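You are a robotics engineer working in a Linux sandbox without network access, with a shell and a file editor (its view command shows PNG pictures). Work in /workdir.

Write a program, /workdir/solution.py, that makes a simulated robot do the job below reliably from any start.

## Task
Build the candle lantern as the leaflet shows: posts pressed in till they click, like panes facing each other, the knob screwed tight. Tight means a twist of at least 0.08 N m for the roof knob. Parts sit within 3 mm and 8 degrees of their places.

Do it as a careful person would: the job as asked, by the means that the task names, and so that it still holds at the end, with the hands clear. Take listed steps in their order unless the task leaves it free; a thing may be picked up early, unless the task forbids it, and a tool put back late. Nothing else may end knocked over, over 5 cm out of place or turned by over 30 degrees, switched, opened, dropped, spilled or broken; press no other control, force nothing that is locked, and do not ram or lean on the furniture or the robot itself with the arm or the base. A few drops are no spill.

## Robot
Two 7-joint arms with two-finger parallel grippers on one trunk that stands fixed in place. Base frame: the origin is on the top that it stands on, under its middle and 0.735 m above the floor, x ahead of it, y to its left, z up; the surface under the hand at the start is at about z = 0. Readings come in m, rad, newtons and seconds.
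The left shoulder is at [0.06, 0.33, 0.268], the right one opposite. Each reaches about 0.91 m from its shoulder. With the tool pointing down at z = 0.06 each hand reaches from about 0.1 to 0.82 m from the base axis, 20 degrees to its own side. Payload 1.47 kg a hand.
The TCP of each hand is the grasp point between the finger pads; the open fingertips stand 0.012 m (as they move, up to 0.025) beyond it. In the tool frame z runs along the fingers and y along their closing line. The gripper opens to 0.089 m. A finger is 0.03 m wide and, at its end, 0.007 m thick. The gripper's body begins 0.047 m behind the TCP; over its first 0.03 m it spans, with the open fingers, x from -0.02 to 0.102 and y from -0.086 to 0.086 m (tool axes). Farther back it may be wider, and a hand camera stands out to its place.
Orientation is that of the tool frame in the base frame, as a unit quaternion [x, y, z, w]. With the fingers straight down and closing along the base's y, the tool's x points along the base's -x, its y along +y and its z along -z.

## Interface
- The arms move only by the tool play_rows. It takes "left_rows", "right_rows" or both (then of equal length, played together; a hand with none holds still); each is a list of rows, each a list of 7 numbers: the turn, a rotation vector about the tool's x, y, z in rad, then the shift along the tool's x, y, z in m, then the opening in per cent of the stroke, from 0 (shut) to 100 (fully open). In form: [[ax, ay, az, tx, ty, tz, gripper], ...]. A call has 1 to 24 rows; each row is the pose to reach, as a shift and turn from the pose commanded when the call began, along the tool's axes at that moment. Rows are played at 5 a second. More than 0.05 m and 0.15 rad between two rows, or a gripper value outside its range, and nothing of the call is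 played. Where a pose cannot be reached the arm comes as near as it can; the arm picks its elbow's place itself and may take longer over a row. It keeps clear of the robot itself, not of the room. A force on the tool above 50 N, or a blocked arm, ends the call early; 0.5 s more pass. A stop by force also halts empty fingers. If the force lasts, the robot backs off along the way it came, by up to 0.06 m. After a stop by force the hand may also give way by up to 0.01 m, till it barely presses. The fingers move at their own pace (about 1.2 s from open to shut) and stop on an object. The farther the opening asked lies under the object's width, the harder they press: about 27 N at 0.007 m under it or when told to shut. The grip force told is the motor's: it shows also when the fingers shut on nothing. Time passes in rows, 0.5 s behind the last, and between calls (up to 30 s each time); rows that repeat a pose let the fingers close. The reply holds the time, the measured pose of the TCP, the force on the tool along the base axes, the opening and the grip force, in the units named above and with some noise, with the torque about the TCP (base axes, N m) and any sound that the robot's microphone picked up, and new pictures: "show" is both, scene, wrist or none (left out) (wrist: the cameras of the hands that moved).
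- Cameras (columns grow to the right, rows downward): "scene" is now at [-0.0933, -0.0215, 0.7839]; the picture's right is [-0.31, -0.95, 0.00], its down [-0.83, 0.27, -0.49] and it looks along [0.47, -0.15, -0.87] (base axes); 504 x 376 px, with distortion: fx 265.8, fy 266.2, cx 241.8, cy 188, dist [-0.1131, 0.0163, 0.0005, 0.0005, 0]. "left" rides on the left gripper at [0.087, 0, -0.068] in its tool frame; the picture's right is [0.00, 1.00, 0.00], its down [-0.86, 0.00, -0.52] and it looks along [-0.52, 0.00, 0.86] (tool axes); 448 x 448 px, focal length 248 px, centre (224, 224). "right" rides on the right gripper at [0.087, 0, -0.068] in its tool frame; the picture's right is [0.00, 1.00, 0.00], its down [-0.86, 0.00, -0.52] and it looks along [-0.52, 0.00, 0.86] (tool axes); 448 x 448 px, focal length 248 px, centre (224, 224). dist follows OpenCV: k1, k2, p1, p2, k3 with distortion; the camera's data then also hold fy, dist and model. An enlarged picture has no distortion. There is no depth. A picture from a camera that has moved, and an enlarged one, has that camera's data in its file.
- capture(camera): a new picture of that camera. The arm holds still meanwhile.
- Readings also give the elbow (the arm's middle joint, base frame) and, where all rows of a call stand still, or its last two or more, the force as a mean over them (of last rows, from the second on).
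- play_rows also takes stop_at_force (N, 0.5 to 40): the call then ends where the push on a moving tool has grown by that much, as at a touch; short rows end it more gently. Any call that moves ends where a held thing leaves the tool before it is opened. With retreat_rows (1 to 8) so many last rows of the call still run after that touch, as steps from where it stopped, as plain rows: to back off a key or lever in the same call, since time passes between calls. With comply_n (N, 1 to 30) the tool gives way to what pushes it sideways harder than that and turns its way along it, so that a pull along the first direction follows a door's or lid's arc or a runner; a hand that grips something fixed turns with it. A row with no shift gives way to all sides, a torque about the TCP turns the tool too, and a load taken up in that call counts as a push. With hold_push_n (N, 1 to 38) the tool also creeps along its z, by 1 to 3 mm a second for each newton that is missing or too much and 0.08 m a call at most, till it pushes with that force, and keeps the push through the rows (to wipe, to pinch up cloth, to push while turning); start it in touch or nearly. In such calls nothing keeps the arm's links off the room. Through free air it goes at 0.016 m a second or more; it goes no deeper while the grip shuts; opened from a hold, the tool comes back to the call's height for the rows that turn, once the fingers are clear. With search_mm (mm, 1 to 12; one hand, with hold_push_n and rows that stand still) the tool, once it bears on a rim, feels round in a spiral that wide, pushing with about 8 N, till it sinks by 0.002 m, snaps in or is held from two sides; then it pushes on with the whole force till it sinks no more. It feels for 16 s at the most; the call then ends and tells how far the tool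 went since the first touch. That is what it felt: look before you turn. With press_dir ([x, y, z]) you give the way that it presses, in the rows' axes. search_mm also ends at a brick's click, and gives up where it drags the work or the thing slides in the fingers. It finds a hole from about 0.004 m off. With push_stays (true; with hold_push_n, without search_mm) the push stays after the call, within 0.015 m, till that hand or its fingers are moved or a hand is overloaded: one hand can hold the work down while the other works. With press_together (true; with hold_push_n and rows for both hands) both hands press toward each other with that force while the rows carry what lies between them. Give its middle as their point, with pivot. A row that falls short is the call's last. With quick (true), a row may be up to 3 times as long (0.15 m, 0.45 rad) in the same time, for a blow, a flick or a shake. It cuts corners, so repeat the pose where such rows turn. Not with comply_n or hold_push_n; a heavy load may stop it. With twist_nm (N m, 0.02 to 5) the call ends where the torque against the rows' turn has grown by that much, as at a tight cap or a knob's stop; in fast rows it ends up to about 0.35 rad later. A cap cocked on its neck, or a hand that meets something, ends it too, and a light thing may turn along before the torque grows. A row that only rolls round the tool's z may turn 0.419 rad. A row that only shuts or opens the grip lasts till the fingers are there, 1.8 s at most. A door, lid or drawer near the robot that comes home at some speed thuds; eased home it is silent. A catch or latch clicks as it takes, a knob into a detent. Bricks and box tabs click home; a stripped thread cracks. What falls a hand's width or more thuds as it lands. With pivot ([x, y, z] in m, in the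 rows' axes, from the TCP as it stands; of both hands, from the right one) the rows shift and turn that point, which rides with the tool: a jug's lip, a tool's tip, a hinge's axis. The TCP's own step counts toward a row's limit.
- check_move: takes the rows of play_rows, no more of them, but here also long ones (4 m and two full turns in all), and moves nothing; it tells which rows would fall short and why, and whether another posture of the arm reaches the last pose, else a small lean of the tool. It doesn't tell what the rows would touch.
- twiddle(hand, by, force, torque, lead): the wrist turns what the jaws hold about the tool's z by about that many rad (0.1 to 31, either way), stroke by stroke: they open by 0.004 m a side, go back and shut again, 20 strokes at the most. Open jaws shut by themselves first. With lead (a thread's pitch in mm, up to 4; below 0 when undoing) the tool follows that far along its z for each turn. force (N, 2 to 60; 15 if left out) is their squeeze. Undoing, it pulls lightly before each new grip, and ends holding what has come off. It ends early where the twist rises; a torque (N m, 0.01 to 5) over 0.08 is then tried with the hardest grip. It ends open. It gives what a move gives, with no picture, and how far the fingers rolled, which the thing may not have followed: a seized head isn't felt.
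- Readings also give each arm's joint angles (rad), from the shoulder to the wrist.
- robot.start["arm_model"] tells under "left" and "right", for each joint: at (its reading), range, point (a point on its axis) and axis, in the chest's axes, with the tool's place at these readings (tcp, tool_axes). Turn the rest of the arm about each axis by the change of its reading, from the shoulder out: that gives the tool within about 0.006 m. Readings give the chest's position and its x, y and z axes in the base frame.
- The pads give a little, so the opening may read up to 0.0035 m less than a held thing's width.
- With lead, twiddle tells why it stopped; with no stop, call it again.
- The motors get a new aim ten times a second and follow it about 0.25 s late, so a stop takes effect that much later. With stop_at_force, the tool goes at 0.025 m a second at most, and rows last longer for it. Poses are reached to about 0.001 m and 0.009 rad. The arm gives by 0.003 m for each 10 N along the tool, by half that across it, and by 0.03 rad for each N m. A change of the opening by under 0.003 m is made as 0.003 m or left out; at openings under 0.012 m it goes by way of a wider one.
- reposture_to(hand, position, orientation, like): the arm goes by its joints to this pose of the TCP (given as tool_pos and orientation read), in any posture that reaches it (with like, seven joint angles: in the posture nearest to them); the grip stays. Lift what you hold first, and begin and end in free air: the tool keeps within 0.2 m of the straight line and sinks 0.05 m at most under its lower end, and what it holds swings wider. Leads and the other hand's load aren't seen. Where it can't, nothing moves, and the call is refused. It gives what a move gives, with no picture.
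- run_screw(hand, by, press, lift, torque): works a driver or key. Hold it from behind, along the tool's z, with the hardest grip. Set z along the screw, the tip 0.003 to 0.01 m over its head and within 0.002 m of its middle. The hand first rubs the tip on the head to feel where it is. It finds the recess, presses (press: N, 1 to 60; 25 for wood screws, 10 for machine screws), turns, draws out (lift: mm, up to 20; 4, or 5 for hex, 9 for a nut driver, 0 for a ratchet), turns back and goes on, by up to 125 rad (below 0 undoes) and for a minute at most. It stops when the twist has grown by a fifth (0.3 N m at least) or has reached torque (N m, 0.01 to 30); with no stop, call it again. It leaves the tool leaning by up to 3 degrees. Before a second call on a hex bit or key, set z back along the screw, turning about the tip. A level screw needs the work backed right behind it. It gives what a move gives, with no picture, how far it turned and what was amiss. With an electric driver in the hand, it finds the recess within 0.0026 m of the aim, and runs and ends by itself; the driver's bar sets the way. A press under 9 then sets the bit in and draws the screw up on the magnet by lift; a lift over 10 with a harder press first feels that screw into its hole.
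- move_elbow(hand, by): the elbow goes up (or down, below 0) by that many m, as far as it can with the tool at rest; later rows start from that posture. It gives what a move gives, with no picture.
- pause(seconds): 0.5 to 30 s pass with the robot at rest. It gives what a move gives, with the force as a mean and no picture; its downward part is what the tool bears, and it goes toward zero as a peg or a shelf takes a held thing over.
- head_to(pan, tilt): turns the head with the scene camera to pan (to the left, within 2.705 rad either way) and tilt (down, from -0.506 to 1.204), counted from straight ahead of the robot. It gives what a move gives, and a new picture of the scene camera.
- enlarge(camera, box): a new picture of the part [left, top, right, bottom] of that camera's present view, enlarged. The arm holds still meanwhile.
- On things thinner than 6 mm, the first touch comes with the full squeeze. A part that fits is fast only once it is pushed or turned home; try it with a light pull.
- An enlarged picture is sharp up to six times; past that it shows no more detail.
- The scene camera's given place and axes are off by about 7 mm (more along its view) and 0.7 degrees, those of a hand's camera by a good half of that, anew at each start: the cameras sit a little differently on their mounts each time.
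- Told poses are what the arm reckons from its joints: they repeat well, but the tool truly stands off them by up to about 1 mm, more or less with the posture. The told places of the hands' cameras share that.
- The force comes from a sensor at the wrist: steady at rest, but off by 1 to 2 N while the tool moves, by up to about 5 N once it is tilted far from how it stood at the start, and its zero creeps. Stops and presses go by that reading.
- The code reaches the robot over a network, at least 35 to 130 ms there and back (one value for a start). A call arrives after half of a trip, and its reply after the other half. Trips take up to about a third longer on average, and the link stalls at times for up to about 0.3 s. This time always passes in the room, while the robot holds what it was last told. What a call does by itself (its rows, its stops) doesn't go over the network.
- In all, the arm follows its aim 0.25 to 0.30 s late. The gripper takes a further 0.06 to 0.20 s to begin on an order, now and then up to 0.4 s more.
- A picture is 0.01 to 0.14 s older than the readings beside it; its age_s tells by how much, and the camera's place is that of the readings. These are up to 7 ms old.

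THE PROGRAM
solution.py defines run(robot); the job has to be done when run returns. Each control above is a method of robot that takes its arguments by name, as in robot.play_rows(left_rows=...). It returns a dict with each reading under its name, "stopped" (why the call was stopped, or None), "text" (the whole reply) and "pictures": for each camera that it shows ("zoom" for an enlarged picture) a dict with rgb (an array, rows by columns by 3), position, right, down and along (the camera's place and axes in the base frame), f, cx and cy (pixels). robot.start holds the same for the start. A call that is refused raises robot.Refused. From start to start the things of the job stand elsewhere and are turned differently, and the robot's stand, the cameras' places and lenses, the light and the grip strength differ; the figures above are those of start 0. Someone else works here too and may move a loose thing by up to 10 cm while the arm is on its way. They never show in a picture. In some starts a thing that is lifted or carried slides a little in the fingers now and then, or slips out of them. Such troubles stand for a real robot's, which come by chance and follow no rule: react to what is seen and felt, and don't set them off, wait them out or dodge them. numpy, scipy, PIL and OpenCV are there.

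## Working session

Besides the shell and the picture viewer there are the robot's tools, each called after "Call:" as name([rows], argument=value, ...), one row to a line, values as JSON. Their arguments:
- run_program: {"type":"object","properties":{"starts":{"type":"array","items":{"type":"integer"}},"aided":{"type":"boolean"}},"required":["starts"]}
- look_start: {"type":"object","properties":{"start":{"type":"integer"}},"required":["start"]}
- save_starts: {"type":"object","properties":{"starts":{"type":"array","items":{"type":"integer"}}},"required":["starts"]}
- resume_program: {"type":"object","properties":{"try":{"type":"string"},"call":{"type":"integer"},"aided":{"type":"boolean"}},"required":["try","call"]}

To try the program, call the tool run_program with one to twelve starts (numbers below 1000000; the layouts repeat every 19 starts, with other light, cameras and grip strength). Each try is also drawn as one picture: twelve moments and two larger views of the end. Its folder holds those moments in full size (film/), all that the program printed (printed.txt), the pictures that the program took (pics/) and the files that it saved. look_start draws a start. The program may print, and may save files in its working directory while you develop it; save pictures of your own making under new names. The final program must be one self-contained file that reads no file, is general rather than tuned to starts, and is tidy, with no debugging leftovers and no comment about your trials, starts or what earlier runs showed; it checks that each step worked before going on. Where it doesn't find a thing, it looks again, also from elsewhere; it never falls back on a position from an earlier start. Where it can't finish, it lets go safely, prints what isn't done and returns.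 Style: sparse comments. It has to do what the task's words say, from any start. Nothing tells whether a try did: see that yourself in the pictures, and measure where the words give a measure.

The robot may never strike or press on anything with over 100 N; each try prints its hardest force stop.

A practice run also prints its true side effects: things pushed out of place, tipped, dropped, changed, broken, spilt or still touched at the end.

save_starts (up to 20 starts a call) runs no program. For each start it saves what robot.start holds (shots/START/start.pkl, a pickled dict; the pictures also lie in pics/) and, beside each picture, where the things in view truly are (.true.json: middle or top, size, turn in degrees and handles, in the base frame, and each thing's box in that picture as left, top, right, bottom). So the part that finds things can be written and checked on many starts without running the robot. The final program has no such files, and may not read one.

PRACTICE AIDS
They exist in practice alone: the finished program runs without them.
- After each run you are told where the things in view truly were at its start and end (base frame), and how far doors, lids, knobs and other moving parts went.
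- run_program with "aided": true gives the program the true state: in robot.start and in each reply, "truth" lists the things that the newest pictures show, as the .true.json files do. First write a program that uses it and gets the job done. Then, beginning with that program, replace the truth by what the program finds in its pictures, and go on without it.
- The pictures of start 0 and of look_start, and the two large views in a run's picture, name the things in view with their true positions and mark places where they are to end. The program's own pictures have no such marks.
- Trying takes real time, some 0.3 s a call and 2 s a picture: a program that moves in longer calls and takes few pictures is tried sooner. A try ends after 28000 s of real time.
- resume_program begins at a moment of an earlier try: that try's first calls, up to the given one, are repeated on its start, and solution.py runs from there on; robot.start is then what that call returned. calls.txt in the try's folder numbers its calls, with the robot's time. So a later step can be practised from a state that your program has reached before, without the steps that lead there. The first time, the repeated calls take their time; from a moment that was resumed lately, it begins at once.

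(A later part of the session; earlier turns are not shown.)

```bash
cd /workdir && cat src/c_vision.py src/d_arm.py
```

```text
# ---------------------------------------------------------------- pictures

BOARD_GREEN = np.array([-0.34, 0.0, -0.14])
WORK_AREA = np.array([(0.04, -0.4), (0.95, 0.39)])


def ramp(value, low, high):
    return np.clip((value - low) / (high - low), 0, 1)


def colour_cast(views):
    """A camera's colour error, judged by the board's green."""
    pixels = np.log(np.concatenate([view.soft.reshape(-1, 3) for view in views]) + 4)
    hues = pixels - pixels[:, 1:2]
    green = (hues[:, 0] < -0.12) & (hues[:, 2] < 0.03) & (pixels[:, 1] > np.log(45))
    return np.median(hues[green], axis=0) - BOARD_GREEN if green.sum() > 500 else np.zeros(3)


class View:
    """A picture with its camera. `mount` and `cast` are that camera's corrections, shared by all its views."""

    def __init__(self, picture, mount, cast, covers=()):
        self.rgb = np.asarray(picture["rgb"])
        axes = np.array([picture[k] for k in ("right", "down", "along")], float).T
        self.told = pose(picture["position"], Rotation.from_matrix(axes).as_matrix())
        self.mount, self.cast, self.covers = mount, cast, list(covers)
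        self.f = float(picture["f"])
        self.centre = np.array([picture["cx"], picture["cy"]], float) - 0.5
        self.size = np.array(self.rgb.shape[1::-1])
        self.soft = cv2.GaussianBlur(self.rgb.astype(np.float32), (0, 0), 0.7)

    @property
    def camera(self):
        return self.told @ self.mount

    def colours(self):
        """For each of the kit's colours, how much each pixel is of it, from 0 to 1."""
        r, g, b = np.moveaxis(np.log(self.soft + 4) - self.cast.astype(np.float32), -1, 0)
        warm, cool, light = r - g, b - g, np.exp(g)
        green = ramp(-warm, 0.12, 0.22)
        yellow = ramp(-cool - 0.6 * np.maximum(warm - 0.35, 0), 0.42, 0.6)
        red = ramp(warm, 0.4, 0.55) * ramp(cool, -0.06, 0)
        glare = ramp(warm + 0.9 * cool, 0.05, 0.11) * ramp(warm, 0.08, 0.13) * ramp(light, 75, 95)
        brown = np.maximum(ramp(warm, 0.3, 0.4), glare) * (1 - red) * (1 - yellow)
        paper = ramp(-warm, -0.2, -0.13) * (1 - green) * (1 - glare) * ramp(light, 45, 65)
        white = paper * ramp(-cool, 0.01, 0.05)
        either = np.maximum.reduce([yellow, red, brown]) / 2
        return dict(green=np.maximum(green, np.maximum(either, paper / 2)), paper=np.maximum(paper, either),
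                    yellow=yellow, red=red, brown=brown, white=white)

    def work_area(self):
        pixels = np.moveaxis(np.mgrid[:self.size[1], :self.size[0]][::-1], 0, -1)
        rays = np.dstack([pixels - self.centre, np.full(self.size[::-1], self.f)]) @ self.camera[:3, :3].T
        ground = self.camera[:2, 3] + rays[..., :2] * self.camera[2, 3] / np.maximum(-rays[..., 2:], 1e-6)
        return ((ground > WORK_AREA[0]) & (ground < WORK_AREA[1])).all(-1)

    def pixel(self, local):
        return local[..., :2] / np.maximum(local[..., 2:], 5 * MM) * self.f + self.centre

    def project(self, points):
        return self.pixel(carry(inverse(self.camera), points))

    def contains(self, pixels, margin=0):
        return ((pixels >= margin) & (pixels <= self.size - 1 - margin)).all(-1)

    def uncovered(self, others):
        """1 where the picture shows the work area, and neither the gripper nor one of the others; else 0."""
        mask = self.work_area.astype(np.uint8)
        for shape, place in self.covers + list(others):
            for solid in shape.solids:
                local = carry(inverse(self.camera) @ place, solid.points)
                if local[:, 2].max() > 0.03:
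                    outline = cv2.convexHull(self.pixel(local).round().astype(np.int32))
                    cv2.fillConvexPoly(mask, outline, 0)
                    cv2.polylines(mask, [outline], True, 0, int(2 + self.f * 3 * MM / max(local[:, 2].mean(), 0.1)))
        mask[int(self.centre[1] + 0.6 * self.f):] = 0
        return mask


def visible_edges(view, shape, T, camera, others):
    eye = carry(inverse(T), camera[:3, 3])
    sight = unit(eye - shape.at)
    facing1, facing2 = (sight * shape.n1).sum(1) > 0, (sight * shape.n2).sum(1) > 0
    local = carry(inverse(camera) @ T, shape.at)
    index = np.flatnonzero(((facing1 != facing2) | (facing1 & shape.crease)) & (local[:, 2] > 0.02)
                           & view.contains(view.pixel(local), 3)
                           & (np.abs((sight * shape.tangent).sum(1)) < 0.985))
    index = index[~blocked(eye, shape.at[index], shape.solids, -0.05 * MM)]
    for other, place in view.covers + list(others):
        to_other = inverse(place) @ T
        points = shape.at[index] + 1.5 * MM * sight[index]
        index = index[~blocked(carry(to_other, eye), carry(to_other, points), other.solids, 0.4 * MM)]
    return index


def edge_peaks(view, pixels, normals, reach, count=6):
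    """The strongest colour steps along each normal: their offsets in pixels and strengths from 0 to 1."""
    steps = np.arange(-reach - 2, reach + 3)
    line = pixels[:, None] + steps[None, :, None] * normals[:, None]
    along = normals[:, None, ::-1] * [1, -1]
    profile = 0
    for side in (-3, -1.5, 0, 1.5, 3):
        grid = (line + side * along).astype(np.float32)
        profile = profile + cv2.remap(view.soft, grid, None, cv2.INTER_LINEAR, borderMode=cv2.BORDER_REPLICATE) / 5
    step = profile[:, 2:] - profile[:, :-2]
    light = step.mean(-1, keepdims=True)
    slope = np.sqrt(light[..., 0] ** 2 + 4 * ((step - light) ** 2).sum(-1))
    before, here, after = slope[:, :-2], slope[:, 1:-1], slope[:, 2:]
    floor = np.maximum(0.05 * (profile[:, 2:-2].mean(-1) + 12), 2.5 * np.percentile(slope, 30))
    strength = np.where((here >= before) & (here > after), here ** 2 / (here ** 2 + floor ** 2), 0)
    offset = steps[2:-2] + np.clip(0.5 * (before - after) / np.minimum(before - 2 * here + after, -1e-3), -1, 1)
    best = np.argsort(-strength * (1 - 0.3 * np.abs(steps[2:-2]) / reach), axis=1)[:, :count]
    return np.take_along_axis(offset, best, 1), np.take_along_axis(strength, best, 1)


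def fit_edges(views, shape, place, sigma, others=(), rounds=3, starts=40):
    """Finds the parameters that lay the shape's edges on the pictures' edges.

    place(x, view) gives the shape's pose and the camera's; x is 0 +- sigma beforehand.
    Returns x and the share of the edges that the pictures bear out.
    """
    sigma = np.array(sigma, float)
    size = len(sigma)
    x, support = np.zeros(size), 0.0
    random = np.random.default_rng(0)
    for spread in [1.0, 0.3, 0.1, 0.05, 0.05][:rounds]:
        rows = []
        for view in views:
            T, camera = place(x * sigma, view)
            index = visible_edges(view, shape, T, camera, others)
            if len(index) == 0:
                continue
            at, M = shape.at[index], inverse(camera) @ T
            pixels = view.pixel(carry(M, at))
            normals = unit(view.pixel(carry(M, at + 1e-4 * shape.tangent[index])) - pixels)[:, ::-1] * [1, -1]
            slopes = []
            for step in 0.01 * np.eye(size):
                T, camera = place((x + step) * sigma, view)
                slopes.append(((view.pixel(carry(inverse(camera) @ T, at)) - pixels) * normals).sum(1) / 0.01)
            J = np.array(slopes).T
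            reach = int(np.clip(2.5 * spread * np.percentile(norm(J), 80), 5, 70))
            blur = np.maximum(0.7, 0.12 * MM * view.f / carry(M, at)[:, 2])
            rows.append((J, blur, *edge_peaks(view, pixels, normals, reach)))
        if sum(len(r[0]) for r in rows) < 4:
            return x * sigma, 0.0
        J, blur, offset, strength = (np.concatenate(r).astype(np.float32) for r in zip(*rows))
        trust = min(1.0, 60 / len(J))
        steps = random.normal(size=(starts if spread > 0.2 else 6, size)) * spread
        steps[0] = 0
        pairs = (J[:, :, None] * J[:, None, :]).reshape(len(J), -1)
        for wide in (0.3, 0.2, 0.14, 0.1, 0.07, 0.04, 0.02, 0.01, 0, 0):
            width = blur + wide * spread * norm(J)
            miss = (offset - (steps.astype(np.float32) @ J.T)[..., None]) / width[:, None]
            match = strength / (1 + miss ** 2 / 2) ** 2
            nearest = match.argmax(-1)
            weight = match.max(-1) * trust / width ** 2
            target = offset[np.arange(len(J)), nearest]
            system = (weight @ pairs).reshape(-1, size, size) + np.eye(size)
            steps = np.linalg.solve(system, ((weight * target) @ J - x)[..., None])[..., 0]
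        score = match.max(-1).sum(1) * trust - ((x + steps) ** 2).sum(1) / 2
        best = score.argmax()
        x, support = x + steps[best], float(match[best].max(-1).mean())
    return x * sigma, support


def refine(views, shape, T, sigma, others=(), **options):
    """The pose near T that the pictures show; sigma is its doubt in mm and degrees."""
    doubt = np.r_[np.array(sigma[:3]) * MM, np.radians(sigma[3:])]
    x, support = fit_edges(views, shape, lambda x, view: (nudged(T, x, shape.middle), view.camera),
                           doubt + 1e-6, others, **options)
    return nudged(T, x, shape.middle), support


def calibrate(views, mount, base, others):
    """Corrects a camera's mount by views of the base from several sides; returns the base's pose and the support."""
    for doubt, starts in ((1.0, 200), (0.5, 100), (0.2, 40)):
        def moved(x):
            return nudged(base, np.r_[x[:3], 0, 0, x[3]])

        def remounted(x):
            return pose(x[4:7], turn(x[7:]))

        sigma = doubt * np.r_[[5 * MM] * 3, DEG, [6 * MM] * 3, [0.6 * DEG] * 3]
        x, support = fit_edges(views, BASE, lambda x, view: (moved(x), view.camera @ remounted(x)), sigma, others,
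                               starts=starts)
        base, mount[:] = moved(x), mount @ remounted(x)
    return base, support


class Evidence:
    """Rates poses of a shape by how much of its colours they cover in some views."""

    def __init__(self, views, shape, others):
        self.views, self.shape = views, shape
        self.places, self.normals, colours, self.area = shape.surface(400)
        names, self.layer = np.unique(colours, return_inverse=True)
        self.maps = []
        for view in views:
            layers, bare = [], view.uncovered(others)
            for name in names:
                alike = [(other, place) for other, place in others if other.colours & {name, None}]
                layers.append(np.maximum(2 * view.colours[name] - 1, -1.0 * bare) * view.uncovered(alike))
            self.maps.append(np.pad(layers, ((0, 0), (1, 1), (1, 1))))

    def rate(self, poses, every=1):
        """The area that agrees less the area that doesn't, and the area seen, summed over the views."""
        places, normals, layer = self.places[::every], self.normals[::every], self.layer[::every]
        gain, seen = np.zeros((2, len(poses)))
        for view, layers in zip(self.views, self.maps):
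            M = (inverse(view.camera) @ poses).astype(np.float32)
            R, at = M[:, :3, :3], M[:, :3, 3]
            x, y, z = (R[:, k] @ places.T.astype(np.float32) + at[:, k, None] for k in range(3))
            facing = np.maximum(0, -np.einsum("nij,ni->nj", R, unit(carry(M, self.shape.middle))) @ normals.T)
            scale = view.f / np.maximum(z, 5 * MM)
            columns, rows = ((v * scale + c + 1.5).clip(0, n + 1).astype(int)
                             for v, c, n in zip((x, y), view.centre, view.size))
            value = layers[layer, rows, columns] * facing
            gain += value.sum(1)
            seen += np.abs(value).sum(1)
        return gain * self.area * every, seen * self.area * every

    def improve(self, T, spread, settle):
        """Climbs from T by random steps that shrink; `settle` keeps the tried poses out of the top."""
        random = np.random.default_rng(0)
        best = T[None]
        for scale in np.geomspace(1, 0.08, 14):
            steps = random.normal(size=(120, 6)) * spread * scale * (random.random((120, 6)) < 0.6)
            tried = np.r_[best, settle(nudged(best[np.arange(120) % len(best)], steps, self.shape.middle))]
            best = tried[np.argsort(-self.rate(tried)[0])[:5]]
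        return best[0]


# ---------------------------------------------------------------- the arms

class Chain:
    """An arm's kinematics, kept to postures with the elbow up and in front of the robot's back."""

    def __init__(self, model, chest):
        self.at = np.array(model["at"])
        self.low, self.high = np.array(model["range"]).T + np.outer((1, -1), [0.1] * 6 + [0.25])
        self.low[3] = 0.7
        self.points = carry(chest, model["point"])
        self.axes = unit(np.array(model["axis"]) @ chest[:3, :3].T)
        self.tool = chest @ pose(model["tcp"], np.array(model["tool_axes"]).T)
        self.shoulder = self.points[0]

    def forward(self, joints):
        T, points, axes = np.eye(4)[None].repeat(len(joints), 0), [], []
        for point, axis, angle in zip(self.points, self.axes, (joints - self.at).T):
            points.append(carry(T, point))
            axes.append(T[:, :3, :3] @ axis)
            R = turn(np.outer(angle, axis))
            T = T @ pose(point - R @ point, R)
        return T @ self.tool, np.stack(points, 1), np.stack(axes, 1)

    def solve(self, tools, any_roll=False):
        """Joint angles for each tool pose, and how strained they are (inf where out of reach)."""
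        joints = np.tile([0, 0.1, 0, 1.7, 0, 1.3, 0.0], (len(tools), 1))
        out = backed(tools, 0.25)[:, :3, 3] - self.shoulder
        joints[:, 0] = np.arctan2(out[:, 1], out[:, 0]) * self.axes[0, 2]
        T, _, axes = self.forward(joints)
        joints[:, 6] = np.arctan2((np.cross(T[:, :3, 0], tools[:, :3, 0]) * axes[:, 6]).sum(1),
                                  (T[:, :3, 0] * tools[:, :3, 0]).sum(1))
        weights = np.array([1, 1, 1, 0.25, 0.25, 0.25])
        for _ in range(16):
            T, points, axes = self.forward(joints)
            miss = step_to(T, tools) * weights
            J = np.concatenate([np.cross(axes, T[:, None, :3, 3] - points), axes], -1) * weights
            J[:, 2] = 0
            damping = (1e-5 + 0.1 * norm(miss) ** 2)[:, None, None] * np.eye(7)
            joints += np.linalg.solve(J @ np.swapaxes(J, 1, 2) + damping, J @ miss[..., None])[..., 0].clip(-0.6, 0.6)
        joints[:, 4:7:2] = wrap(joints[:, 4:7:2])
        spare = np.minimum(joints - self.low, self.high - joints)[:, :6 if any_roll else 7]
        strain = np.square(np.maximum(0, 1 - spare / 0.4)).sum(1) + 0.2 * np.maximum(0, 0.5 - np.abs(joints[:, 5]))
        return joints, np.where((norm(miss) < 3e-4) & (spare.min(1) > 0) & (points[:, 3, 0] > -0.04), strain, np.inf)

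    def links(self, joints):
        """Centres of the balls that hold the arm from the elbow to the flange."""
        T, points, _ = self.forward(joints)
        forearm = points[:, 3, None] + np.linspace(0, 1, 6)[:, None] * (points[:, 4, None] - points[:, 3, None])
        return np.concatenate([forearm, carry(T, [(0, 0, -0.19), (0, 0, -0.25)])], 1)


def percent(width):
    return float(np.clip(width / STROKE * 100, 0, 100))


class Hand:
    """One arm with its gripper and camera."""

    def __init__(self, robot, side):
        self.robot, self.side, self.reply = robot, side, robot.start
        start = robot.start
        self.chain = Chain(start["arm_model"][side], pose(start["chest position"], np.array(start["chest axes"]).T))
        self.outward = np.sign(self.chain.shoulder[1])
        self.opening = STROKE
        self.mount, self.cast = np.eye(4), np.zeros(3)
        view = View(start["pictures"][side], self.mount, self.cast)
        self.told_lens, self.f, self.size = inverse(self.tool) @ view.told, view.f, view.size
        self.holding, self.held = None, None
        self.parked = False
        self.sounds = ""

    def reading(self, name):
        return np.array(self.reply[f"{self.side}_{name}"], float)

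    @property
    def tool(self):
        return pose(self.reading("tool_pos"), Rotation.from_quat(self.reading("orientation")).as_matrix())

    @property
    def lens(self):
        return self.told_lens @ self.mount

    @property
    def load(self):
        return np.r_[self.reading("contact_force"), self.reading("moment")]

    @property
    def width(self):
        return float(self.reading("width"))

    def call(self, name, **arguments):
        try:
            self.reply = {**self.reply, "stopped": None, **getattr(self.robot, name)(**arguments)}
        except self.robot.Refused as refusal:
            raise Trouble(f"{name} was refused: {refusal}") from None
        self.sounds += " ".join(line for line in self.reply["text"].splitlines() if "heard" in line)
        stopped = self.reply["stopped"] or ""
        if self.holding and ("left the tool" in stopped or self.width < self.opening + 1.2 * MM):
            part, self.holding = self.holding, None
            part.pose, part.lost = self.tool @ self.held, True
            raise Trouble(f"the {part.name} slipped out")
        return stopped

    def play(self, poses, **options):
        """Runs through the poses; returns whether a touch that was asked for ended that."""
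        for first in range(0, len(poses), 22):
            moves = inverse(self.tool) @ np.array(poses[first:first + 22])
            rows = [[*map(float, rotvec(M[:3, :3])), *map(float, M[:3, 3]), percent(self.opening)] for M in moves]
            stopped = self.call("play_rows", **{f"{self.side}_rows": rows}, **options)
            if "as much as was asked" in stopped:
                return True
            if stopped:
                raise Trouble(f"the {self.side} arm was stopped: {stopped}")
        return False

    def line(self, goal, stride=0.02, **options):
        return self.play(between(self.tool, goal, stride), **options)

    def settle(self, goal, within=0.3 * MM):
        for _ in range(3):
            step = step_to(self.tool, goal)
            if norm(step[:3]) < within and norm(step[3:]) < within / 0.1:
                break
            self.play([*between(self.tool, goal, 0.015), goal])

    def reposture(self, tool, joints):
        self.call("reposture_to", hand=self.side, position=tool[:3, 3].tolist(), like=joints.tolist(),
                  orientation=Rotation.from_matrix(tool[:3, :3]).as_quat().tolist())

    def rest(self):
        self.play([self.tool] * 2)

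    def grip(self, width):
        self.opening = width
        self.play([self.tool])

    def look(self, points=None, margin=12 * MM):
        """A picture of what the camera sees now, enlarged around the points if there are any."""
        if points is None:
            self.call("capture", camera=self.side)
        else:
            local = carry(inverse(self.tool @ self.lens), points)
            pixels = (local[:, :2] / np.maximum(local[:, 2:], 0.02) * self.f + self.size / 2).clip(0, self.size)
            side = np.ptp(pixels, axis=0).max() + 2 * margin * self.f / max(local[:, 2].mean(), 0.05)
            side = int(np.clip(side, self.size.min() / 6 + 1, self.size.min()))
            corner = ((pixels.min(0) + pixels.max(0) - side) / 2).clip(0, self.size - side).astype(int).tolist()
            self.call("enlarge", camera=self.side, box=corner + [c + side for c in corner])
        picture = self.reply["pictures"][self.side if points is None else "zoom"]
        return View(picture, self.mount, self.cast, [(gripper(self.width), self.tool)])

    def aimed(self, eye, target, ahead):
        """The tool pose that has the camera look from eye to target, with the fingers toward `ahead`."""
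        along = unit(np.subtract(target, eye))
        right = unit(np.cross(ahead, along))
        return pose(eye, np.stack([right, np.cross(along, right), along], -1)) @ inverse(self.lens)
```

```bash
cd /workdir && cat src/e_moves.py src/f_kinds.py src/g_scene.py src/h_plans.py
```

```text
# ---------------------------------------------------------------- getting about

LINK_RADIUS = 0.055
TABLE = Shape([block((-500, 1500), (-1000, 1000), (-300, 0))])
MAST = Shape([block((-100, 82), (-48, 48), (0, 120)), block((-100, 40), (-22, 22), (0, 900))])
ARM_FOOT = Shape([block((-75, 75), (-75, 75), (0, 230))])


class Thing:
    def __init__(self, name, shape, place=None):
        self.name, self.shape, self.pose = name, shape, place
        self.lost = place is None

    @property
    def middle(self):
        return carry(self.pose, self.shape.middle)

    @property
    def points(self):
        return carry(self.pose, self.shape.points)


def room_for(shape, poses, things):
    return np.min([gap(shape, poses, thing.shape, thing.pose) for thing in things], axis=0)


def room_for_arm(hand, tools, joints, widths, things):
    """The least room around the gripper and the arm at each of the poses."""
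    links = hand.chain.links(joints)
    room = np.min([room_for(shape, tools, things) for shape in set(map(gripper, widths))], axis=0)
    for thing in things:
        room = np.minimum(room, thing.shape.distance(carry(inverse(thing.pose), links)).min(1) - LINK_RADIUS)
    return room


def overhead(hand, tool, joints, level):
    """A posture near the given one with the tool at least that high, drawn in or out as the reach needs."""
    outward = unit((tool[:3, 3] - hand.chain.shoulder) * [1, 1, 0])
    shifts = np.outer([0, -0.02, -0.04, 0.04, -0.07, 0.08, -0.11, -0.16], outward) + UP * max(0, level - tool[2, 3])
    options, strain = hand.chain.solve(shifted(tool, shifts), any_roll=True)
    if not np.isfinite(strain).any():
        return joints
    found = options[np.isfinite(strain).argmax()]
    found[6] = np.clip(joints[6] + wrap(found[6] - joints[6]), hand.chain.low[6], hand.chain.high[6])
    return found


def sweep(hand, stops):
    """Postures along the joints' way through the stops, close enough together to be played as rows."""
    path = [stops[0]]
    for a, b in zip(stops, stops[1:]):
        probe = hand.chain.forward(np.linspace(a, b, 9))[0]
        steps = step_to(probe[:-1], probe[1:])
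        count = int(np.ceil(8 * max(norm(steps[:, :3]).max() / 0.03, norm(steps[:, 3:]).max() / 0.125)))
        path += [*np.linspace(a, b, count + 1)[1:], b]


def route(hand, goal, things, high=False):
    """Postures through which the hand, with what it holds, gets to the goal clear of the things."""
    (start, end), strain = hand.chain.solve(np.array([hand.tool, goal]))
    if not np.isfinite(strain[1]):
        raise Trouble(f"the {hand.side} hand cannot reach {goal[:3, 3].round(2)}")
    actual = hand.reading("joint angles")
    start[6] = actual[6] + wrap(start[6] - actual[6])
    if norm(step_to(hand.chain.forward(start[None])[0][0], hand.tool)) > 0.01:
        start = actual

    def candidates():
        if not high:
            yield [start, end]
        for level in (0.3, 0.36, 0.42) if high else (0.14, 0.2, 0.25, 0.3, 0.36, 0.42):
            above_start, above_end = overhead(hand, hand.tool, start, level), overhead(hand, goal, end, level)
            yield [start, above_start, above_end, end]

    best = (-np.inf, None)
    for stops in candidates():
        path = sweep(hand, stops)
        path = np.insert(path, range(1, len(path)), (path[1:] + path[:-1]) / 2, axis=0)
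        tools = hand.chain.forward(path)[0]
        room = room_for_arm(hand, tools, path, [hand.width] + [hand.opening] * (not hand.holding), things)
        if hand.holding:
            room = np.minimum(room, room_for(hand.holding.shape, tools @ hand.held, things))
        gone = np.r_[0, np.cumsum(norm(np.diff(tools[:, :3, 3], axis=0)))]
        wanted = np.minimum(0.025, np.minimum(room[0] + 0.15 * gone, room[-1] + 0.15 * (gone[-1] - gone)) - 2 * MM)
        if (room >= wanted).all():
            return stops
        if room.min() > min(3 * MM, room[0] - MM, room[-1] - MM):
            best = max(best, ((room - wanted).min(), stops), key=lambda option: option[0])
    if best[1] is None:
        raise Trouble(f"the {hand.side} hand has no clear way to {goal[:3, 3].round(2)}")
    return best[1]


def travel(hand, goal, things):
    twisted = abs(hand.reading("joint angles")[2]) > 0.7
    stops = route(hand, goal, things, high=twisted)
    if twisted:
        tools = hand.chain.forward(sweep(hand, stops[:2]))[0]
        hand.play(tools)
        hand.reposture(tools[-1], stops[1])
        stops = stops[1:]
    hand.play(hand.chain.forward(sweep(hand, stops))[0])
    if norm(step_to(hand.tool, goal)) > 0.05:
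        raise Trouble(f"the {hand.side} hand fell short of {goal[:3, 3].round(2)}")


# ---------------------------------------------------------------- how each part is taken and where it goes

class Grasps(NamedTuple):
    """Tool poses in a part's frame, with their costs and the part's width between the jaws."""
    tools: np.ndarray
    costs: np.ndarray
    width: float
    squeeze: float


def grasps(width, heights, spins, depths, leans=(0,), squeeze=7):
    """Fingers down the part's axis, spun about it, then leaned about a point `depth` beyond the TCP."""
    tools, costs = zip(*[(pose(UP * height * MM) @ spin(z=angle) @ spin(y=np.pi + lean) @ pose(-UP * depth * MM),
                          2 * abs(lean) + 0.05 * (depth - depths[0]) + 0.01 * abs(height - heights[0]))
                         for height in heights for angle in spins for depth in depths for lean in leans])
    return Grasps(np.array(tools), np.array(costs), width * MM, squeeze * MM)


def both_ways(*angles):
    return [sign * angle for angle in angles for sign in (1, -1)]


class Kind(NamedTuple):
    seats: list         # its places, in the frame of what bears it
    turns: int          # headings in which it fits a seat
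    guide: Shape        # what pictures show of the seat's surroundings
    entry: float        # height over the seat at which it begins to go in
    sunk: float         # height under which it surely is in
    upright: Grasps     # grasps to fit it with
    fallen: Grasps      # grasps to stand it up with
    fastening: str = ""


CANDLE_KIND = Kind([pose(UP * BASE_TOP * MM)], 24, BASE, (RING_TOP - BASE_TOP) * MM, 2.5 * MM,
                   grasps(2 * CANDLE_RADIUS, [12], circuit(24), [19], squeeze=4),
                   grasps(2 * CANDLE_RADIUS, [10], circuit(24), [22, 25], both_ways(0.3, 0.6), squeeze=4))
POST_KIND = Kind(POST_SEATS, 4, BASE, TENON * MM, 6 * MM,
                 grasps(18, [POST_TOP - 57], circuit(4), [12]),
                 grasps(18, [90, 65], circuit(4), [18, 21, 24, 27], both_ways(0.5, 0.8, 1.05, 1.3, QUARTER)),
                 "press")
PANE_KIND = Kind(PANE_SEATS, 2, FRAME, (SHOULDER - TENON) * MM, 3 * MM,
                 grasps(3, [PANE_TOP - 14], circuit(2), [12], [0, *both_ways(0.15, 0.3, 0.45, 0.6)]),
                 grasps(2 * PANE_HALF, [PANE_TOP - 14], both_ways(QUARTER), [tip_reach(2 * PANE_HALF * MM) / MM - 0.5],
                        both_ways(QUARTER)))
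ROOF_KIND = Kind([pose(UP * (BASE_TOP - TENON + SHOULDER) * MM)], 4, FRAME, (POST_TOP - SHOULDER) * MM, 3 * MM,
                 grasps(28, [33], circuit(24), [20]),
                 grasps(28, [35], circuit(24), [22], both_ways(0.3, 0.6)))
KNOB_KIND = Kind([pose(UP * CHIMNEY_TOP * MM)], 24, ROOF, (STUD_TOP - CHIMNEY_TOP) * MM, 8.3 * MM,
                 grasps(2 * KNOB_RADIUS, [20], circuit(24), [16]),
                 grasps(2 * KNOB_RADIUS, [20], circuit(24), [15, 19, 23], both_ways(0.3, 0.55, 0.8, 1.05)),
                 "screw")


class Part(Thing):
    def __init__(self, name, shape, kind, host):
        super().__init__(name, shape)
        self.kind, self.host = kind, host
        self.seat = None
        self.fastened = not kind.fastening


# ---------------------------------------------------------------- the scene

class Scene:
    """What is known of the things on the table."""

    def __init__(self, hands):
        self.table = Thing("table", TABLE, pose())
        self.board, self.leaflet, self.base = Thing("board", BOARD), Thing("leaflet", LEAFLET), Thing("base", BASE)
        self.candle = Part("candle", CANDLE, CANDLE_KIND, self.base)
        self.posts = [Part("post", POST, POST_KIND, self.base) for _ in POST_SEATS]
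        self.panes = [Part(name, shape, PANE_KIND, self.base)
                      for name, shape in (("orange pane", ORANGE_PANE), ("white pane", WHITE_PANE)) for _ in range(2)]
        self.roof = Part("roof", ROOF, ROOF_KIND, self.base)
        self.knob = Part("knob", KNOB, KNOB_KIND, self.roof)
        self.parts = [self.candle, *self.posts, *self.panes, self.roof, self.knob]
        self.fixtures = [Thing("mast", MAST, pose())]
        self.fixtures += [Thing("arm", ARM_FOOT, pose(hand.chain.shoulder * [1, 1, 0])) for hand in hands]

    def obstacles(self, *without):
        things = [self.table, self.board, self.leaflet, self.base, *self.parts, *self.fixtures]
        return [thing for thing in things if thing.pose is not None and thing not in without]

    def sights(self, *without):
        """The shapes that can hide something in a picture, with their poses."""
        return [(thing.shape, thing.pose) for thing in self.obstacles(self.table, self.board, *without)
                if not thing.lost]

    def note_holders(self):
        """Adds the cleats, the rack and the stands, which are where the parts in them stand."""
        holders = [(CLEATS, self.base.pose, yaw_of(self.base.pose))]
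        holders += [(RACK, post.pose, yaw_of(self.board.pose)) for post in self.posts if not post.lost]
        holders += [(STAND, pane.pose, yaw_of(pane.pose)) for pane in self.panes if not pane.lost]
        for shape, place, yaw in holders:
            if tilt_of(place) < 10 * DEG:
                self.fixtures.append(Thing("holder", shape, flat([*place[:2, 3], BOARD_TOP * MM], yaw)))

    def move_host(self, host, place):
        host.pose = place
        for part in self.parts:
            if part.host is host and part.seat is not None:
                self.move_host(part, place @ part.seat)

    def free_seats(self, part):
        """The poses in its host's frame that are open to the part."""
        seats = part.kind.seats
        for other in self.parts:
            if other.kind is part.kind and other.seat is not None:
                seats = [seat for seat in seats if norm((seat - other.seat)[:3, 3]) > MM]
                if part in self.panes:
                    alike = other.shape is part.shape
                    seats = [seat for seat in seats if (norm((seat + other.seat)[:2, 3]) < MM) == alike]
        return np.array([seat @ spin(z=angle) for seat in seats for angle in circuit(part.kind.turns)])

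    def seat_under(self, part):
        """The free seat that the part is in, or None."""
        seats = self.free_seats(part)
        here = inverse(part.host.pose) @ part.pose
        if part in self.panes and here[2, 2] < 0:
            here = here @ pose(PANE_TOP * MM * UP) @ spin(y=np.pi)
        off = norm(carry(seats, part.shape.middle) - carry(here, part.shape.middle))
        turned = norm(step_to(seats, here)[:, 3:]) if part.kind.turns < 24 else np.full(len(seats), tilt_of(here))
        k = np.argmin(off + 0.02 * turned)
        debug('   seat', part.name, 'off %.1f turned %.1f' % (off[k] / MM, turned[k] / DEG))
        return seats[k] if off[k] < 2.5 * MM and turned[k] < 6 * DEG else None

    def free_spots(self, part):
        """Clear places on the board, near the part."""
        half = BOARD.points.max(0) - part.shape.radius - 0.015
        spots = carry(self.board.pose, [(x, y, BOARD_TOP * MM) for x in np.linspace(-half[0], half[0], 24)
                                        for y in np.linspace(-half[1], half[1], 9)])
        room = np.min([thing.shape.distance(carry(inverse(thing.pose), spots + 5 * MM * UP))
                       for thing in self.obstacles(part, self.table, self.board)], axis=0) - part.shape.radius
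        merit = np.where(room > 0.015, np.minimum(room, 0.07) - 0.1 * norm(spots - self.base.middle), -np.inf)
        chosen = []
        while len(chosen) < 4 and np.isfinite(merit.max()):
            chosen.append(spots[merit.argmax()])
            merit[norm(spots - chosen[-1]) < 0.1] = -np.inf
        return chosen

    def ground(self, points):
        if self.board.lost:
            return np.zeros(points.shape[:-1])
        over = np.abs(carry(inverse(self.board.pose), points)[..., :2]) < BOARD.points.max(0)[:2]
        return BOARD_TOP * MM * over.all(-1)

    def settled(self, thing, poses, slack=0.0):
        """The poses lifted or lowered till they are no more than `slack` above the board or the table."""
        points = carry(poses, thing.shape.skin)
        room = (points[..., 2] - (0 if thing in (self.board, self.leaflet) else self.ground(points))).min(-1)
        return raised(poses, np.clip(room, 0, slack) - room)

    def guesses(self, thing, evidence, area, slack):
        """A few unlike poses within the area that the colours suggest."""
        shape = thing.shape
        stride = np.clip(np.ptp(shape.points[:, 0]) / 6, 5 * MM, 30 * MM)
        spots = np.array([(x, y, z) for x in np.arange(*area[:, 0], stride) for y in np.arange(*area[:, 1], stride)
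                          for z in np.arange(0, slack + MM, 0.02)])
        poses = []
        for rest in shape.rests:
            origin = -carry(rest, shape.middle) * [1, 1, 0] - UP * carry(rest, shape.points)[:, 2].min()
            tried = raised(shifted(rest, spots + origin), self.ground(spots))
            poses += list(tried[np.argsort(-evidence.rate(tried, 13)[0])[:60]])
        poses = np.array(poses)
        gains, middles = evidence.rate(poses)[0], carry(poses, shape.middle)
        chosen, least = [], max(0, gains.max() / 2)
        while len(chosen) < 4 and gains.max() > least:
            k = gains.argmax()
            chosen.append(poses[k])
            alike = poses[:, :3, 2] @ poses[k, :3, 2] > 0.6
            gains[alike & (norm(middles - middles[k]) < 0.7 * shape.radius)] = 0
        return chosen

    def find(self, thing, views, area=WORK_AREA, slack=0.0, hints=(), least_support=0.15):
        """Looks for the thing in the views; returns whether it is there."""
        shape, others = thing.shape, self.sights(thing)
        evidence = Evidence(views, shape, others)
        loose = thing in self.parts
        reach = np.clip(shape.radius / 5, 4 * MM, 20 * MM)
        spreads = [(reach, reach, 0, 0, 0, 0.2)] + [(reach, reach, 3 * MM, 0.2, 0.2, 0.2)] * loose
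        doubt = [max(2, shape.radius / MM / 12)] * 2 + [2 * loose, 4 * loose, 4 * loose, 4]
        guesses = [evidence.improve(T, spread, lambda poses: self.settled(thing, poses, slack))
                   for T in self.guesses(thing, evidence, area, slack) for spread in spreads]
        best = (0, None)
        for T in [*hints, *guesses]:
            T, support = refine(views, shape, T, doubt, others)
            gain, seen = np.ravel(evidence.rate(T[None]))
            merit = support ** 2 * (gain + 0.2 * shape.radius ** 2)
            debug('     find', thing.name, show(T), 'gain %.0f ratio %.2f support %.2f' % (gain * 1e6, gain / (seen + 1e-9), support), level=2)
            if gain >= 0.05 * seen and support > least_support and merit > best[0]:
                best = merit, T, support
        if best[1] is not None:
            thing.pose, thing.lost = best[1], False
            debug('   found', thing.name, show(thing.pose), 'support %.2f' % best[2], versus(thing))
        sketch('find_' + thing.name, views, [(shape, best[1])], others)
        return best[1] is not None


# ---------------------------------------------------------------- plans

LEAST_ROOM = 0.4 * MM
LIFT = 25 * MM
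HOVER = 15 * MM
CHANGE_OF_HANDS = 1.0


class Plan(NamedTuple):
    cost: float
    hand: Hand
    grasp: np.ndarray   # the tool in the part's frame
    width: float
    squeeze: float
    opening: float
    host: Thing
    place: np.ndarray   # where the part goes, in the host's frame
    final: bool


def run_up(part, grasp, width):
    """How far behind the grasp the fingertips are clear of the part."""
    nearest = carry(inverse(grasp), part.shape.points)[..., 2].min(-1)
    return np.clip(tip_reach(width) - nearest + 0.02, 0.045, 0.09)


def effort(hand, stops, widths, things):
    """What it costs to have the hand at all of the stops (stop, option, 4, 4); inf where it can't be."""
    joints, strain = zip(*[hand.chain.solve(tools) for tools in stops])
    cost = np.mean(strain, axis=0) + 0.08 * norm(joints[0] - hand.reading("joint angles"))
    for tools, angles in zip(stops, joints):
        able = np.flatnonzero(np.isfinite(cost))
        if len(able):
            room = room_for_arm(hand, tools[able], angles[able], widths, things)
            cost[able] += np.where(room > LEAST_ROOM, np.square(np.maximum(0, 1.5 - room / 0.01)), np.inf)
    return cost


def best_plan(scene, hand, part, family, margin, host, places, rise, final):
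    things = scene.obstacles(part)
    opening = min(family.width + 2 * margin, STROKE - 6 * MM)
    back = run_up(part, family.tools, family.width)
    picks = part.pose @ family.tools
    costs = family.costs + effort(hand, [picks, backed(picks, back / 2), backed(picks, back), raised(picks, LIFT)],
                                  [family.width, opening], things)
    g, p = (index.ravel() for index in np.meshgrid(np.argsort(costs)[:40], np.arange(len(places))))
    g, p = g[np.isfinite(costs[g])], p[np.isfinite(costs[g])]
    if len(g) == 0:
        return None
    drops = host.pose @ places[p] @ family.tools[g]
    joints, strain = hand.chain.solve(drops)
    rough = costs[g] + strain + 0.08 * norm(joints - hand.chain.solve(picks)[0][g])
    rough += 0.5 * norm(drops[:, :2, 3] - hand.chain.shoulder[:2]) * (-1 if part in scene.posts else 0)
    order = np.argsort(rough)[:np.isfinite(rough).sum()][:480]
    for first in range(0, len(order), 60):
        k = order[first:first + 60]
        total = rough[k] + effort(hand, [drops[k], backed(drops[k], back[g[k]]), raised(drops[k], rise)],
                                  [family.width, min(opening, family.width + 12 * MM)], things)
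        if np.isfinite(total.min()):
            best = k[total.argmin()]
            return Plan(total.min() + CHANGE_OF_HANDS * hand.parked, hand, family.tools[g[best]], family.width,
                        family.squeeze, opening, host, places[p[best]], final)
    return None


def choose_plan(scene, hands, part):
    """A way to the part's seat; failing that, to a place from which there will be one."""
    kind, seats = part.kind, scene.free_seats(part)

    def ways():
        yield kind.upright, part.host, seats, kind.entry + HOVER, True
        spots = scene.free_spots(part)
        if part in scene.posts:
            yield kind.fallen, part.host, seats, kind.entry + HOVER, False
        elif part in scene.panes:
            yield kind.fallen, part.host, raised(seats, 0.045), kind.entry + HOVER - 0.045, False
        else:
            yield kind.fallen, scene.table, [flat(spot, a) for spot in spots for a in circuit(8)], HOVER, False
        attitude = shifted(part.pose, -part.middle)
        places = scene.settled(part, np.array([flat(spot, a) @ attitude for spot in spots for a in circuit(6)]))
        for family in (kind.upright, kind.fallen):
            yield family, scene.table, places, HOVER, False

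    for family, host, places, rise, final in ways():
        for margin in (10 * MM, 4 * MM):
            plans = [best_plan(scene, hand, part, family, margin, host, np.array(places), rise, final)
                     for hand in hands]
            debug('   plans', margin, [plan and round(plan.cost, 2) for plan in plans], level=2)
            if any(plans):
                return min(filter(None, plans), key=lambda plan: plan.cost)
    raise Trouble(f"no hand can get at the {part.name}")


def vantage(scene, hand, part, distance, earlier):
    """The cost and the tool pose of a good view of the part, unlike the earlier ones."""
    ways = np.array([np.cos(tilt) * UP + np.sin(tilt) * compass(a) for tilt in (0.3, 0.55, 0.8) for a in circuit(10)])
    places, normals, _, _ = part.shape.surface(60)
    places, normals = carry(part.pose, places), normals @ part.pose[:3, :3].T
    shown = []
    for way in ways:
        eye = part.middle + distance * way
        hidden = np.any([blocked(carry(inverse(place), eye), carry(inverse(place), places), shape.bulk, -MM)
                         for shape, place in scene.sights(part)], axis=0)
        shown.append(np.maximum(0, normals @ way)[~hidden].sum())
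    costs = 2.5 * (1 - np.array(shown) / max(*shown, 1e-9))
    for view in earlier:
        costs += 12 * np.maximum(0, ways @ unit(view.camera[:3, 3] - part.middle) - 0.65)
    way, ahead, reach = (grid.ravel() for grid in np.meshgrid(range(len(ways)), circuit(8), (1, 1.3)))
    tools = hand.aimed(part.middle + (distance * reach)[:, None] * ways[way], part.middle, compass(ahead).T)
    joints, strain = hand.chain.solve(tools)
    costs = costs[way] + strain + 2 * (reach - 1) + 0.25 * norm(joints - hand.reading("joint angles")) * (not hand.parked)
    costs += tilt_of(tools @ spin(y=np.pi)) ** 2 + CHANGE_OF_HANDS * hand.parked
    order = np.argsort(costs)[:np.isfinite(costs).sum()]
    for first in range(0, len(order), 30):
        k = order[first:first + 30]
        clear = k[room_for_arm(hand, tools[k], joints[k], [STROKE], scene.obstacles()) > 0.025]
        if len(clear):
            return costs[clear[0]], tools[clear[0]]
    return np.inf, None
```

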